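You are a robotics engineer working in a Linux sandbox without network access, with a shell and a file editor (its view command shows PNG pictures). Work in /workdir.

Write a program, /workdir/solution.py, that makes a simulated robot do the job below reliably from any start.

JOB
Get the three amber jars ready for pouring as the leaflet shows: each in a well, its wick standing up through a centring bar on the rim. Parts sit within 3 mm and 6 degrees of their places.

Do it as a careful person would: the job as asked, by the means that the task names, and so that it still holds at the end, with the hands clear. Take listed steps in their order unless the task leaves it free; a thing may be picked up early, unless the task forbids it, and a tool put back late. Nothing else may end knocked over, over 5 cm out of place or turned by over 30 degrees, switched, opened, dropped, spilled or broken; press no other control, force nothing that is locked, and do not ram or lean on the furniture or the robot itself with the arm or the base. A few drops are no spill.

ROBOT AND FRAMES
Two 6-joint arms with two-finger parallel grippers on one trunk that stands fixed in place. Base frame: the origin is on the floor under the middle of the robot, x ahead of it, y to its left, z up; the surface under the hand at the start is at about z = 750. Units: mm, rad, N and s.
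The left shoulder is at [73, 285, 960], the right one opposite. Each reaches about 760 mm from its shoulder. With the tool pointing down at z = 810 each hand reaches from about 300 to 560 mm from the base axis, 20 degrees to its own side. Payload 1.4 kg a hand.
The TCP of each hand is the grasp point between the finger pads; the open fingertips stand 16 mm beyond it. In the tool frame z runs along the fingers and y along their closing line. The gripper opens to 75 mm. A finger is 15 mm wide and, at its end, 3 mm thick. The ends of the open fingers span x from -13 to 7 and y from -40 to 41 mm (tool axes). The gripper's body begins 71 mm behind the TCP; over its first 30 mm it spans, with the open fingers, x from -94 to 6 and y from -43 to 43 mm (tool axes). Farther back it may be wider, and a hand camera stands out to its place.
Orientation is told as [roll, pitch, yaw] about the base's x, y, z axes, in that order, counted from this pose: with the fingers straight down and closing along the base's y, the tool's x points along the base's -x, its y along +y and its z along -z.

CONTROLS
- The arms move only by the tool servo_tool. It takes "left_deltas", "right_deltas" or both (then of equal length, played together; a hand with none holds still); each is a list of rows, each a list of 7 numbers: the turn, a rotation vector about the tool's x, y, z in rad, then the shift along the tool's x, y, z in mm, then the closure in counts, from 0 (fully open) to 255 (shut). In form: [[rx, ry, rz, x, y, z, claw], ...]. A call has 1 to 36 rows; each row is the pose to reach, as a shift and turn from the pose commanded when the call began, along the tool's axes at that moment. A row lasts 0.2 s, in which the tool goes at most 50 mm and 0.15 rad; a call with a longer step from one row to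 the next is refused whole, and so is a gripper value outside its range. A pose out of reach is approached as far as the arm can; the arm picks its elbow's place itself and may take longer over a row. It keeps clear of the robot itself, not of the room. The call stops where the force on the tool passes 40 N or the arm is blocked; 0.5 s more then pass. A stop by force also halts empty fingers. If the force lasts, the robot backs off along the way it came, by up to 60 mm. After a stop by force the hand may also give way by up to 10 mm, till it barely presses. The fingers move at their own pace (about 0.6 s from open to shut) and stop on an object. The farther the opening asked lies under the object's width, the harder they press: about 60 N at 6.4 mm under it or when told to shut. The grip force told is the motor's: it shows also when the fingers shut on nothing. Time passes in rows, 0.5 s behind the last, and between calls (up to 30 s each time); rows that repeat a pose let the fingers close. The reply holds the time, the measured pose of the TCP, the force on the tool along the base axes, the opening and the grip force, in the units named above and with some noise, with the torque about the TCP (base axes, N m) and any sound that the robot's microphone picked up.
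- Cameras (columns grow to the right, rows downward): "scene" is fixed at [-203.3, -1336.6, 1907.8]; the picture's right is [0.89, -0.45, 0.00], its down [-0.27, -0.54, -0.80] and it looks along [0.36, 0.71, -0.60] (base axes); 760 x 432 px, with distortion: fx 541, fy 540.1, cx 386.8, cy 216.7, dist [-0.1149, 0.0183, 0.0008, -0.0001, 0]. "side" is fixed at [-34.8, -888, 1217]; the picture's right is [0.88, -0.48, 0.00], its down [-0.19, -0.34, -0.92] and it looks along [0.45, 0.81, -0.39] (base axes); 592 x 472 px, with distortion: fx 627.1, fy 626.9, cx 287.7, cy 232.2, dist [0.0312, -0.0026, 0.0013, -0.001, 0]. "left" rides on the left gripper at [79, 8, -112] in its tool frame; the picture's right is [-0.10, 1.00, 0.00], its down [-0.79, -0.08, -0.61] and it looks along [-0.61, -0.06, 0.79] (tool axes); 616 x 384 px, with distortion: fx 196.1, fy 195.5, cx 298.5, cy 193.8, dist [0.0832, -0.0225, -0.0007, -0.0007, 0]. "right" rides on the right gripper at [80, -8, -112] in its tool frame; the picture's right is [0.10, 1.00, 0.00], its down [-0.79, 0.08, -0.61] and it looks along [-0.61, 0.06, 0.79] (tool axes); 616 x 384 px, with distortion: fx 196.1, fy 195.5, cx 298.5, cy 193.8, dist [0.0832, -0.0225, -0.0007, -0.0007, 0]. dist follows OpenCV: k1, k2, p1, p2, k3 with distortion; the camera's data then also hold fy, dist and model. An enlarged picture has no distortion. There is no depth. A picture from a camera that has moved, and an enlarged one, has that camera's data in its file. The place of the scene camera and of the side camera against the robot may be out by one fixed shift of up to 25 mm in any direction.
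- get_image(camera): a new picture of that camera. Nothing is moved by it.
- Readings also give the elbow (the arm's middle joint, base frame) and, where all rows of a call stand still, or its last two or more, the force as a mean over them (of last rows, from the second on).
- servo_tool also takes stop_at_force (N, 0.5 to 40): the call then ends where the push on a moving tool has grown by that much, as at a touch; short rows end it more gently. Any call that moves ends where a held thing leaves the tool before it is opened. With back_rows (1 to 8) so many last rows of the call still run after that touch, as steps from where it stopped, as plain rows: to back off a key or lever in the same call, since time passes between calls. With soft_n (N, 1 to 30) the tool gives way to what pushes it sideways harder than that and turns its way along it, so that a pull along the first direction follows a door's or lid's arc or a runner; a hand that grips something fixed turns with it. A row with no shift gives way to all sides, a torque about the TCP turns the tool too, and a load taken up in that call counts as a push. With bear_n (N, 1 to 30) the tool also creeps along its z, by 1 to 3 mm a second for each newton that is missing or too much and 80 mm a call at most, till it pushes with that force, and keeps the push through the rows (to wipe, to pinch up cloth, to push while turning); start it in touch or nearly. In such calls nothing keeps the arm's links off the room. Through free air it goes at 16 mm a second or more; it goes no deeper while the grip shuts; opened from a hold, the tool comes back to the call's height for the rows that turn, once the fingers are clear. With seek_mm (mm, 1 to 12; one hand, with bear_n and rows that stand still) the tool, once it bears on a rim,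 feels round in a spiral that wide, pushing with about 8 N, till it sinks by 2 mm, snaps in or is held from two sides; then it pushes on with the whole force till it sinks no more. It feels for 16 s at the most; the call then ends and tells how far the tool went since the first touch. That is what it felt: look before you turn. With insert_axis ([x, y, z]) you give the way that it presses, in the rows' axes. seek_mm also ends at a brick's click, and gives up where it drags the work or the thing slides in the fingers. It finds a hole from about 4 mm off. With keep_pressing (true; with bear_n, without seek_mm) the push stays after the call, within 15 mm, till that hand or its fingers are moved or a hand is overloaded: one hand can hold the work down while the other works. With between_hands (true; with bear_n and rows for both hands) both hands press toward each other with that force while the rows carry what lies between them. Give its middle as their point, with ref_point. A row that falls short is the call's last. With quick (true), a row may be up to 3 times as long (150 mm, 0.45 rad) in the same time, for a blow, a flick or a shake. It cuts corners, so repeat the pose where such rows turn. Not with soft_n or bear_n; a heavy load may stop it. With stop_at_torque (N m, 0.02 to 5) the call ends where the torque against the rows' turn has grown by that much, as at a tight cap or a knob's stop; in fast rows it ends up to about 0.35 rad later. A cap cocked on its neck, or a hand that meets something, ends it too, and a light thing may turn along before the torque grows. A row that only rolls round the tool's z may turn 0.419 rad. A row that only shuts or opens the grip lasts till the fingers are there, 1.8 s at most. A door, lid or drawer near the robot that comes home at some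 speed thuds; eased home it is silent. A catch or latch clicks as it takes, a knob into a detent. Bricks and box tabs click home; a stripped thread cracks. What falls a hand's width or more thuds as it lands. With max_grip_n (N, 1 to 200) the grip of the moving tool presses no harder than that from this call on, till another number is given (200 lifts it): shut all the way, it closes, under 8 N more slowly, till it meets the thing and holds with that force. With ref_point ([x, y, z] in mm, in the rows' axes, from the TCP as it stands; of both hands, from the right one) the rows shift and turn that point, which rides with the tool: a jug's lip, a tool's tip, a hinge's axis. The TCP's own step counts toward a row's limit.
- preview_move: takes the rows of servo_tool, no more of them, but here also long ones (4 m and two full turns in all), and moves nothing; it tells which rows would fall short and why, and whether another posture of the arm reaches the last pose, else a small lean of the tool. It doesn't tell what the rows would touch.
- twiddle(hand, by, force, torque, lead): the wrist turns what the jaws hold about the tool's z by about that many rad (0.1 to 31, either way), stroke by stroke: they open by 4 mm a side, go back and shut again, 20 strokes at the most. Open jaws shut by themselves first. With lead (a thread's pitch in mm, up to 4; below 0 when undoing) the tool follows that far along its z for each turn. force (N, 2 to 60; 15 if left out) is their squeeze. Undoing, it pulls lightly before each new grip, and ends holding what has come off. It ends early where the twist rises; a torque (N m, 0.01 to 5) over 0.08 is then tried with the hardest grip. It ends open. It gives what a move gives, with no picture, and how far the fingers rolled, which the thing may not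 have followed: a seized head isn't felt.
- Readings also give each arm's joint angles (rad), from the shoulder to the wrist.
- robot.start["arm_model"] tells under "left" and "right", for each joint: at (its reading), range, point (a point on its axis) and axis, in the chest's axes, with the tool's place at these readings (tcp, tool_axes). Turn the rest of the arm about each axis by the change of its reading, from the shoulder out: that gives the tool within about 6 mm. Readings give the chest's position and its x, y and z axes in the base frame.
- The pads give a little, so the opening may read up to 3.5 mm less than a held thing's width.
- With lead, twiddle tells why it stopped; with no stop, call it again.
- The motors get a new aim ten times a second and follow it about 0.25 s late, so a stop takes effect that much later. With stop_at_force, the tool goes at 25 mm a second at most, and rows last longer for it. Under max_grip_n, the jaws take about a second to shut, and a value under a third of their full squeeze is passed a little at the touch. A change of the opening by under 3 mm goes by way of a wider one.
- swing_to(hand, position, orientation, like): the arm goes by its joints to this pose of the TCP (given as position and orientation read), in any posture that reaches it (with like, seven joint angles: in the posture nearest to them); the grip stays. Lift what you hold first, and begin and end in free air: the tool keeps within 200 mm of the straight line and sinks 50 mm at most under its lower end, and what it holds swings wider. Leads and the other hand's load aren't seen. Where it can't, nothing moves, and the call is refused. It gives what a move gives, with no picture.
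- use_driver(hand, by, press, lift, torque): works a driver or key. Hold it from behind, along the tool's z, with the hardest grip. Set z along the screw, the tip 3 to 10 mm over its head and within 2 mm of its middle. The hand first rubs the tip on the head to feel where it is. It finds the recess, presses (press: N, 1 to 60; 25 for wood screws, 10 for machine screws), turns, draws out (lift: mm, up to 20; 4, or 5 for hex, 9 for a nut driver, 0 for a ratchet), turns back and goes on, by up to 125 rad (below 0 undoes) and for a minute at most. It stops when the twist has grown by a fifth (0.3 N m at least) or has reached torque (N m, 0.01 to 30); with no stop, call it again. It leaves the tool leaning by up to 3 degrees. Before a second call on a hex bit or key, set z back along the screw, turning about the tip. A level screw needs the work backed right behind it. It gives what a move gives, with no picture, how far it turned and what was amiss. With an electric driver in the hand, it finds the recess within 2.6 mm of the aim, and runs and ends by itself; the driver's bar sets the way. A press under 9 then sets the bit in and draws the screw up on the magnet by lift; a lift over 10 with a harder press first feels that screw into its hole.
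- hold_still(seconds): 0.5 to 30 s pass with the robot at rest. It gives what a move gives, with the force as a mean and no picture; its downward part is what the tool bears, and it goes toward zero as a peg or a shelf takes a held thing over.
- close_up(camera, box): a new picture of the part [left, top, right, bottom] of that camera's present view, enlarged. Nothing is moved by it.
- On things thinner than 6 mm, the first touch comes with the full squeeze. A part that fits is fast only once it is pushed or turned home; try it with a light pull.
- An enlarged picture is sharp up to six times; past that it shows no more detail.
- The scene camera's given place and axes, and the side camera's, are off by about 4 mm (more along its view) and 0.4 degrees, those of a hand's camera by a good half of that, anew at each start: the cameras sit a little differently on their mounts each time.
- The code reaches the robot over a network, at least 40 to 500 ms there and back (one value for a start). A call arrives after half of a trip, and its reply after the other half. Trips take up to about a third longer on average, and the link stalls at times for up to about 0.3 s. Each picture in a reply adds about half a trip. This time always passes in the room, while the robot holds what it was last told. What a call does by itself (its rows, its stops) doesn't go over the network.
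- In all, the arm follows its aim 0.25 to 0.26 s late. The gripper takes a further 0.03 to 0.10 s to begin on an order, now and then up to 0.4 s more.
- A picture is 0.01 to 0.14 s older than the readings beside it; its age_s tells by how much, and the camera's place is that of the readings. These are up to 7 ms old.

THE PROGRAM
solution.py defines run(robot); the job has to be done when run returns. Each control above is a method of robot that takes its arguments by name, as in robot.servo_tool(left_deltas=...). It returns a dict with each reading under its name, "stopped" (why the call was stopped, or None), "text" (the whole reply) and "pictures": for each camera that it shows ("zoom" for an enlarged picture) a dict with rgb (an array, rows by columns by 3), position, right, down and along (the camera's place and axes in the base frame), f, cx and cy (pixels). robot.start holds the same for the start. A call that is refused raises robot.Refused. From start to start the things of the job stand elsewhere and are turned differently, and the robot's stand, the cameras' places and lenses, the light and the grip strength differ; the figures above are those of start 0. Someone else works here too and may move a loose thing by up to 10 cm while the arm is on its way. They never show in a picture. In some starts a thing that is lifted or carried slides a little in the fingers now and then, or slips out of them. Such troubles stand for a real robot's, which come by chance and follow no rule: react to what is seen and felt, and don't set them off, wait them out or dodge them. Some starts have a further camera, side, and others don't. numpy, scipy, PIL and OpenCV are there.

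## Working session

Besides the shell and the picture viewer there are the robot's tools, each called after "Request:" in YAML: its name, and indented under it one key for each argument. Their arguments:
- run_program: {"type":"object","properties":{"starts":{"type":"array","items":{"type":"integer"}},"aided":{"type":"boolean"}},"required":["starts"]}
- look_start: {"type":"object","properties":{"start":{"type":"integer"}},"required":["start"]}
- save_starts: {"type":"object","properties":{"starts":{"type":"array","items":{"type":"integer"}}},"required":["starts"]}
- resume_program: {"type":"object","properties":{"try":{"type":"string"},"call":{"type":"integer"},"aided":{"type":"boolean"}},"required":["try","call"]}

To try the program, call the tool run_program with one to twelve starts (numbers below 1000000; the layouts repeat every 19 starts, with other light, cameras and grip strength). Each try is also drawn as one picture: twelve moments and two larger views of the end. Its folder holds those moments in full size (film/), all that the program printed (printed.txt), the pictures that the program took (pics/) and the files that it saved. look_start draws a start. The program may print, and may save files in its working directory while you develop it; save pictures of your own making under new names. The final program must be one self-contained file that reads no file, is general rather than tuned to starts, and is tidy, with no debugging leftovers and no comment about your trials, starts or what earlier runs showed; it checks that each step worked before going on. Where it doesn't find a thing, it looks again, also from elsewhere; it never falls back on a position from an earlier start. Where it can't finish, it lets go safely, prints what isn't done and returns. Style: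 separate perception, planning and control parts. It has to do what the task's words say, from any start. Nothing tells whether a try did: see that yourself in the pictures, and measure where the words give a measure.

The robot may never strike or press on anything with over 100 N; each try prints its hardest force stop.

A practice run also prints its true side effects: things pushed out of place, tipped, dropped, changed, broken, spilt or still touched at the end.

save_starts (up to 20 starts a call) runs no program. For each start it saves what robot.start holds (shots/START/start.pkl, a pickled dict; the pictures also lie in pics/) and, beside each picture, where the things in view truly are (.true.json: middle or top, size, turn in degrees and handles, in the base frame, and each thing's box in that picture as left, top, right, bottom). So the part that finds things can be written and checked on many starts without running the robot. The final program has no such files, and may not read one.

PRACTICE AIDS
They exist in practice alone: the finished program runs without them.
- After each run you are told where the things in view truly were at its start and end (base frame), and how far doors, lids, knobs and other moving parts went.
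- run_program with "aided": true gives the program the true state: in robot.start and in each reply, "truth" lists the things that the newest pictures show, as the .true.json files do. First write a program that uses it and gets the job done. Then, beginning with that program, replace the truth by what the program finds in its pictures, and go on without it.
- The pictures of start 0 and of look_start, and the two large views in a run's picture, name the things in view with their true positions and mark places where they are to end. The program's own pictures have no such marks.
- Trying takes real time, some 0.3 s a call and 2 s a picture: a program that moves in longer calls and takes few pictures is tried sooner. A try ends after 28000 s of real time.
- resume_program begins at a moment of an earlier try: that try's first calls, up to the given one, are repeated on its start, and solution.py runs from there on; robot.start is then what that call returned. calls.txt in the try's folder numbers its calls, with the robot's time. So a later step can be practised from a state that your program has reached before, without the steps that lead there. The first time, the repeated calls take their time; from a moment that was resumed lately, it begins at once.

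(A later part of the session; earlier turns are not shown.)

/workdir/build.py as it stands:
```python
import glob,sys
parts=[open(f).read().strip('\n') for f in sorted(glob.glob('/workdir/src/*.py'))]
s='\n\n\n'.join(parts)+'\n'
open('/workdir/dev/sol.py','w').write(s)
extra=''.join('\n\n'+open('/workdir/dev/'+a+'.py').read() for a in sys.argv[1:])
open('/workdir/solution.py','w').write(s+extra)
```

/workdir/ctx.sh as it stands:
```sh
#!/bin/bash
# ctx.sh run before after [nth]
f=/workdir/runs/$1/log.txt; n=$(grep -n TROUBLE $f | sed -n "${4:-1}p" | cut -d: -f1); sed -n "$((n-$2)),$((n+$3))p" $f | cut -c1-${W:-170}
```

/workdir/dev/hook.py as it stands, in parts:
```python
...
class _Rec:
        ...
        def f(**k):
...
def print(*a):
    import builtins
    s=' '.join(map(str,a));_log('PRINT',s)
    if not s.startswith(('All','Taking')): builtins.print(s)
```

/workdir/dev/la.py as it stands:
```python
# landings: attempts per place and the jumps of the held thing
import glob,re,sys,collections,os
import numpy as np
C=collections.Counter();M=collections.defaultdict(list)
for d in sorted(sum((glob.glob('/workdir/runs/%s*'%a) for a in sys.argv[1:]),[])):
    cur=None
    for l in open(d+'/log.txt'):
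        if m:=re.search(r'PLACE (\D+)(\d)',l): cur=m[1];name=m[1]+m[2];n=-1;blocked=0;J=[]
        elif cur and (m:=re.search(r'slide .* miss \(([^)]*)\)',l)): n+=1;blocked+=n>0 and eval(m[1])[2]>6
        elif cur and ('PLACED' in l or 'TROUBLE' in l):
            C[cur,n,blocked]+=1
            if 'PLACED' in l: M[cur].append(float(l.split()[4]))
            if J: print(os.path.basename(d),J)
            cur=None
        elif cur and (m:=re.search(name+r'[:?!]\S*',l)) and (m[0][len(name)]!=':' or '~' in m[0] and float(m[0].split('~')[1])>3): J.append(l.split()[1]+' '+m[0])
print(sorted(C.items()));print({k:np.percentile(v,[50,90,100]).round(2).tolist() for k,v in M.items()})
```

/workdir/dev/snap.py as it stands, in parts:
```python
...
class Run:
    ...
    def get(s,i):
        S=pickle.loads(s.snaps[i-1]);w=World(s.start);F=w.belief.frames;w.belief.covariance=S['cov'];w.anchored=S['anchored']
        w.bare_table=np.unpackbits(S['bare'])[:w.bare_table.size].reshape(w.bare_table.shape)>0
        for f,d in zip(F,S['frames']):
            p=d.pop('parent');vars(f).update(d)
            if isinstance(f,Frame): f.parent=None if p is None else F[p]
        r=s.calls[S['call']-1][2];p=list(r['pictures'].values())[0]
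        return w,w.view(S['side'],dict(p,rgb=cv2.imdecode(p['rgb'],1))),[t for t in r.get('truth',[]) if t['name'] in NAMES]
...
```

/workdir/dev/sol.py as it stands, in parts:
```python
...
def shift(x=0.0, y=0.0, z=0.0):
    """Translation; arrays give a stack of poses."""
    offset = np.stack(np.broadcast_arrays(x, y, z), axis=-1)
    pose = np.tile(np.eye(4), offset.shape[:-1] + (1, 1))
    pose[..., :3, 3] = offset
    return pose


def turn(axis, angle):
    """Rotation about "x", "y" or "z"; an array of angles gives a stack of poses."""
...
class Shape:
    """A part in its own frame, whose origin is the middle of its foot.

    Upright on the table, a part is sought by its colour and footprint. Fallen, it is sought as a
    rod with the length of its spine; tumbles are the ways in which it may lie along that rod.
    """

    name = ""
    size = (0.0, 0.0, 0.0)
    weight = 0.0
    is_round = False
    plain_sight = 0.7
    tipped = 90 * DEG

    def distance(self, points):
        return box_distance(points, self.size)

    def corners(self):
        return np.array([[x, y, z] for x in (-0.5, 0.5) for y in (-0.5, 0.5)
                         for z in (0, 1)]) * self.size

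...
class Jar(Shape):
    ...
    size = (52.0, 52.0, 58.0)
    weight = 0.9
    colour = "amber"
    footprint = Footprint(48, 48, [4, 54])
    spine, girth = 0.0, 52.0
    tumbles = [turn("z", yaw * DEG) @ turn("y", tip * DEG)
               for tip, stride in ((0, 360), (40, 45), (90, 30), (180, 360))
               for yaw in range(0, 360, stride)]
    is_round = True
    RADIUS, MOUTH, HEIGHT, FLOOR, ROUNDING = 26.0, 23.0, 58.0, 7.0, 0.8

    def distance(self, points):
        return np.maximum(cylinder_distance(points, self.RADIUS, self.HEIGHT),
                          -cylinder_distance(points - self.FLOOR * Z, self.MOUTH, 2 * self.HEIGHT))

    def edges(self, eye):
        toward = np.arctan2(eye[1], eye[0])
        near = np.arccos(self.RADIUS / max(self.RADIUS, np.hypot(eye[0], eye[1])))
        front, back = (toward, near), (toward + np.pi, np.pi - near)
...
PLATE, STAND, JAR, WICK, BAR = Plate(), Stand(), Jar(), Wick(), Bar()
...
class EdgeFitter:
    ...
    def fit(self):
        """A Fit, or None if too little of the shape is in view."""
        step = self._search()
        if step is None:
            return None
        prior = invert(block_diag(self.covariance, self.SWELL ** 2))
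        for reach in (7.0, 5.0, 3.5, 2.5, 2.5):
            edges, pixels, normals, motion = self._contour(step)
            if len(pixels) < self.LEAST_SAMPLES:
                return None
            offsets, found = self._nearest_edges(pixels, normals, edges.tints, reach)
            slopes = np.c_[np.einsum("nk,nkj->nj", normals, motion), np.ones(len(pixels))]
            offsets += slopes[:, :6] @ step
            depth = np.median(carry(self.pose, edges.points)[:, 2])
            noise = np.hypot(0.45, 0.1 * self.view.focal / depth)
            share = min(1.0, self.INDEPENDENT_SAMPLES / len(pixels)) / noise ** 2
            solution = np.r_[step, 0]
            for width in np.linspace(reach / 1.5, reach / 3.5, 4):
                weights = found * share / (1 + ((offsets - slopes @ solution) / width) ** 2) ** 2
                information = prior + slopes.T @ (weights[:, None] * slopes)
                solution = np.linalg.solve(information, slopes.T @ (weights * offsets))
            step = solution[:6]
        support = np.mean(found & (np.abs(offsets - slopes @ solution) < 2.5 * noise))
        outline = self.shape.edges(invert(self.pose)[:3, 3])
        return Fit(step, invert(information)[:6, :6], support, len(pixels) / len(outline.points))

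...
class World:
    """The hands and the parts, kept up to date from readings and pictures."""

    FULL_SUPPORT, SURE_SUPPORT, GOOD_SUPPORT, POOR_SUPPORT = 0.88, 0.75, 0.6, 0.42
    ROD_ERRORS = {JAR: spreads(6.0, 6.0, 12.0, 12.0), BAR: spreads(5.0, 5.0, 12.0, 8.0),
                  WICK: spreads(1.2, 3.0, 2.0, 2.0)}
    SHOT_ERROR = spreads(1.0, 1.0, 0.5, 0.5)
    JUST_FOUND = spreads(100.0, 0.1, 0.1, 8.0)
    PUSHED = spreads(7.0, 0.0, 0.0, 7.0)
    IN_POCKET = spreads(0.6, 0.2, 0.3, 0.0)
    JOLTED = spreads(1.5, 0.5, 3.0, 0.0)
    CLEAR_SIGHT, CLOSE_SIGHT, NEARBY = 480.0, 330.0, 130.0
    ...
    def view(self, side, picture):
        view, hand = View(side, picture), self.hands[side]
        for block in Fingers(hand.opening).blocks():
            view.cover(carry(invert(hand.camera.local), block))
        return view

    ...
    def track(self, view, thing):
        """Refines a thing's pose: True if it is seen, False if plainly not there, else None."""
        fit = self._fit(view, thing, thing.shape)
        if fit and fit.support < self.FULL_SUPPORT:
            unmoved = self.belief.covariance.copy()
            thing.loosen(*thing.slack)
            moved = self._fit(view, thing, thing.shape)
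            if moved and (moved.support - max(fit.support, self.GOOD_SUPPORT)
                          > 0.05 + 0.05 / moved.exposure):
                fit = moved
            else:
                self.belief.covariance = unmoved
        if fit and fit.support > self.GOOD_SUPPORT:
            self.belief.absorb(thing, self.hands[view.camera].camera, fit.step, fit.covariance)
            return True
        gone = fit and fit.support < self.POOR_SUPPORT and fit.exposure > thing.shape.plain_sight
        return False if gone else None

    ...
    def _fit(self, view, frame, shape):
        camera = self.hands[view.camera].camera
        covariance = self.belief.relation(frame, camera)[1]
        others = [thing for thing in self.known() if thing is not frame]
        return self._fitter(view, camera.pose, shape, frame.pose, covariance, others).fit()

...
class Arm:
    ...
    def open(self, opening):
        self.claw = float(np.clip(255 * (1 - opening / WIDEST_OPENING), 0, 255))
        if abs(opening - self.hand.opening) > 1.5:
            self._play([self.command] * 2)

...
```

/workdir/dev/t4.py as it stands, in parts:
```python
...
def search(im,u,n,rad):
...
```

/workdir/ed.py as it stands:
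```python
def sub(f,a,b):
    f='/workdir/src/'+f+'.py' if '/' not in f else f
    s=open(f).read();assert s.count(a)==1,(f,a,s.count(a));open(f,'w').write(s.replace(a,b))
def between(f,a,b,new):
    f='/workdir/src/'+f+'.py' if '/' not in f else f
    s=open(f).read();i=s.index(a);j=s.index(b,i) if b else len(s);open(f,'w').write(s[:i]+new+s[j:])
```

View /tmp/a.png

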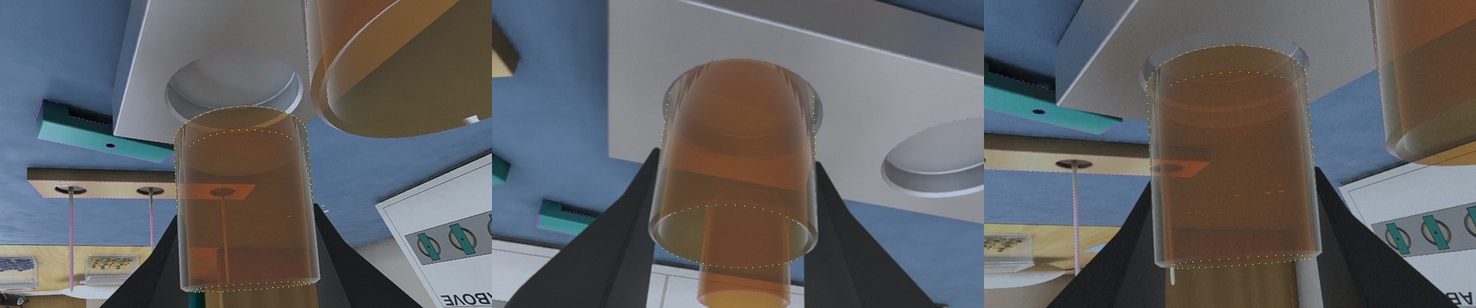

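```bash
cd /workdir; cat > /tmp/e.py <<'E'
from ed import *
sub('c_vision','noise = np.hypot(0.45, 0.1 * self.view.focal / depth)','noise = np.hypot(0.45, self.shape.fuzz * self.view.focal / depth)')
sub('b_shapes','''    plain_sight = 0.7
''','''    fuzz = 0.1
    plain_sight = 0.7
''')
sub('b_shapes','''    is_round = True
    RADIUS,''','''    is_round = True
    fuzz = 0.25
    RADIUS,''')
E
PYTHONPATH=. python /tmp/e.py; python build.py hook; cd dev; cat > jf.py <<'E'
from snap import *
import re,sol
S=[]
for d in sorted(glob.glob('/workdir/runs/01[57]*')):
    n=os.path.basename(d);r=None
    for l in open(d+'/log.txt'):
        for m in re.finditer(r'jar(\d)[:?!](\d+)/(\d+)(e\d)?',l):
            if max(int(m[2]),int(m[3]))<62 and 'f196' not in l and (not m[4] or int(m[4][1])>3): r=r or Run(n);S.append((r,int(re.search(r'pic(\d+)',l)[1]),int(m[1]),n))
print(len(S))
for fz in(.1,.25,.4):
    JAR.fuzz=fz;out=[];bad=[]
    for r,k,j,n in S:
        w,v,T=r.get(k);w.track(v,w.plate);t=w.jars[j];f=w._fit(v,t,JAR);out.append(100*f.support if f else -1)
        t.local=t.local@shift(6,0,8)@turn('y',.2);f=w._fit(v,t,JAR);bad.append(100*f.support if f else 0)
    print(fz,np.round(out).astype(int).tolist(),'wrong pose',np.percentile(bad,[50,90,100]))
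E
python jf.py
```

```text
5
0.1 [61, 60, 61, 63, 60] wrong pose [ 6.2 10.5 10.7]
0.25 [61, 60, 62, 63, 63] wrong pose [ 6.2 10.6 11.6]
0.4 [61, 61, 69, 63, 63] wrong pose [ 9.2 11.9 13.2]
```

```bash
cd /workdir/dev; sed -i 's/\[:?!\](/[?!]?:(/' jf.py; python jf.py
```

```text
28
0.1 [61, 47, 48, 32, 54, 52, 48, 54, 54, 60, 54, 58, 60, 57, 48, 61, 55, 61, 55, 58, 63, 55, 52, 53, 53, 41, 60, 60] wrong pose [ 2.1  6.8 10.7]
0.25 [61, 48, 49, 32, 55, 57, 52, 55, 54, 63, 58, 65, 60, 60, 52, 61, 59, 62, 60, 61, 63, 58, 54, 55, 58, 41, 63, 61] wrong pose [ 3.3  8.6 12.5]
0.4 [61, 47, 47, 32, 57, 62, 53, 55, 57, 63, 62, 65, 61, 64, 56, 61, 71, 69, 60, 60, 63, 59, 54, 55, 58, 42, 63, 61] wrong pose [ 4.7 10.9 15.9]
```

```bash
cd /workdir; cat > /tmp/e.py <<'E'
from ed import *
sub('c_vision','self.shape.fuzz * self.view.focal','0.1 * self.view.focal')
sub('b_shapes','''    fuzz = 0.1
    plain_sight = 0.7
''','''    plain_sight, poor_support = 0.7, 0.42
''')
sub('b_shapes','''    fuzz = 0.25
''','''    poor_support = 0.33
''')
sub('b_shapes','''    rod with the length of its spine; tumbles are the ways in which it may lie along that rod.
''','''    rod with the length of its spine; tumbles are the ways in which it may lie along that rod.
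    It counts as gone where its outline is in plain sight and yet finds poor support.
''')
sub('f_world','FULL_SUPPORT, SURE_SUPPORT, GOOD_SUPPORT, POOR_SUPPORT = 0.88, 0.75, 0.6, 0.42','FULL_SUPPORT, SURE_SUPPORT, GOOD_SUPPORT = 0.88, 0.75, 0.6')
sub('f_world','''        fit = self._fit(view, thing, thing.shape)
''','''        shape = thing.shape
        fit = self._fit(view, thing, shape)
''')
sub('f_world','moved = self._fit(view, thing, thing.shape)','moved = self._fit(view, thing, shape)')
sub('f_world','fit.support < self.POOR_SUPPORT and fit.exposure > thing.shape.plain_sight','fit.support < shape.poor_support and fit.exposure > shape.plain_sight')
E
PYTHONPATH=. python /tmp/e.py; python build.py hook; cd dev && timeout 550 python smoke.py 015_start40 2>&1 | tail -4 | cut -c1-200; cd ..; ./ctx.sh 017_start56 3 6 | cut -c1-150
```

```text
All jars are in place.
All wicks are in place.
All centring bars are in place.
t 407.79999999999995
 71  186   PLACED jar0 0.38 (-0.6,1.0,0.1,-0.2,-0.1,0.0) 
 72  194 PICK jar2 left (579.7,8.8,750.1) tilt 0 cost 1.2 lean 35 q [ 0.5  1.   1.1  0.4  1.4 -0.1] open 75 
 75         pic31 f196 plate:94e4~1.0 stand:98e5 jar2!:0/0
 75  203 TROUBLE the jar has been moved
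 75  203 PRINT Taking stock again: the jar has been moved.
 76  207     lift 33 went (1.1,-0.3,37.2)
 76  207 EXAMINE jar2 left (579.7,8.8,760.0) 4
 78         pic32 f196 plate:97e6~1.1 stand:98e5 bar0:79/82e6 jar2:94~1.4
 78  210   EXAMINED loose tilt 0 
 79  219 PICK jar2 right (586.4,-63.3,750.0) tilt 0 cost 1.2 lean 30 q [0.5 1.1 1.  0.6 1.7 0.3] open 75 
```

```bash
cd /workdir && ls && wc -l solution.py src/*.py
```

```text
build.py
ctx.sh
dev
ed.py
ev.sh
lay.py
mont.py
pics
runs
shots
solution.py
src
start0
  2190 solution.py
   143 src/a_geometry.py
   276 src/b_shapes.py
   185 src/c_vision.py
   182 src/d_finder.py
   136 src/e_belief.py
   314 src/f_world.py
   237 src/g_planner.py
   164 src/h_arm.py
   214 src/i_handler.py
   222 src/j_job.py
  4263 total
```

```bash
cd /workdir && python build.py hook && tail -5 solution.py
```

```text
        if _D.out=='.': pickle.dump((robot.start,_D.calls,_D.snaps),open('log.pkl','wb'))
def print(*a):
    import builtins
    s=' '.join(map(str,a));_log('PRINT',s)
    if not s.startswith(('All','Taking')): builtins.print(s)
```

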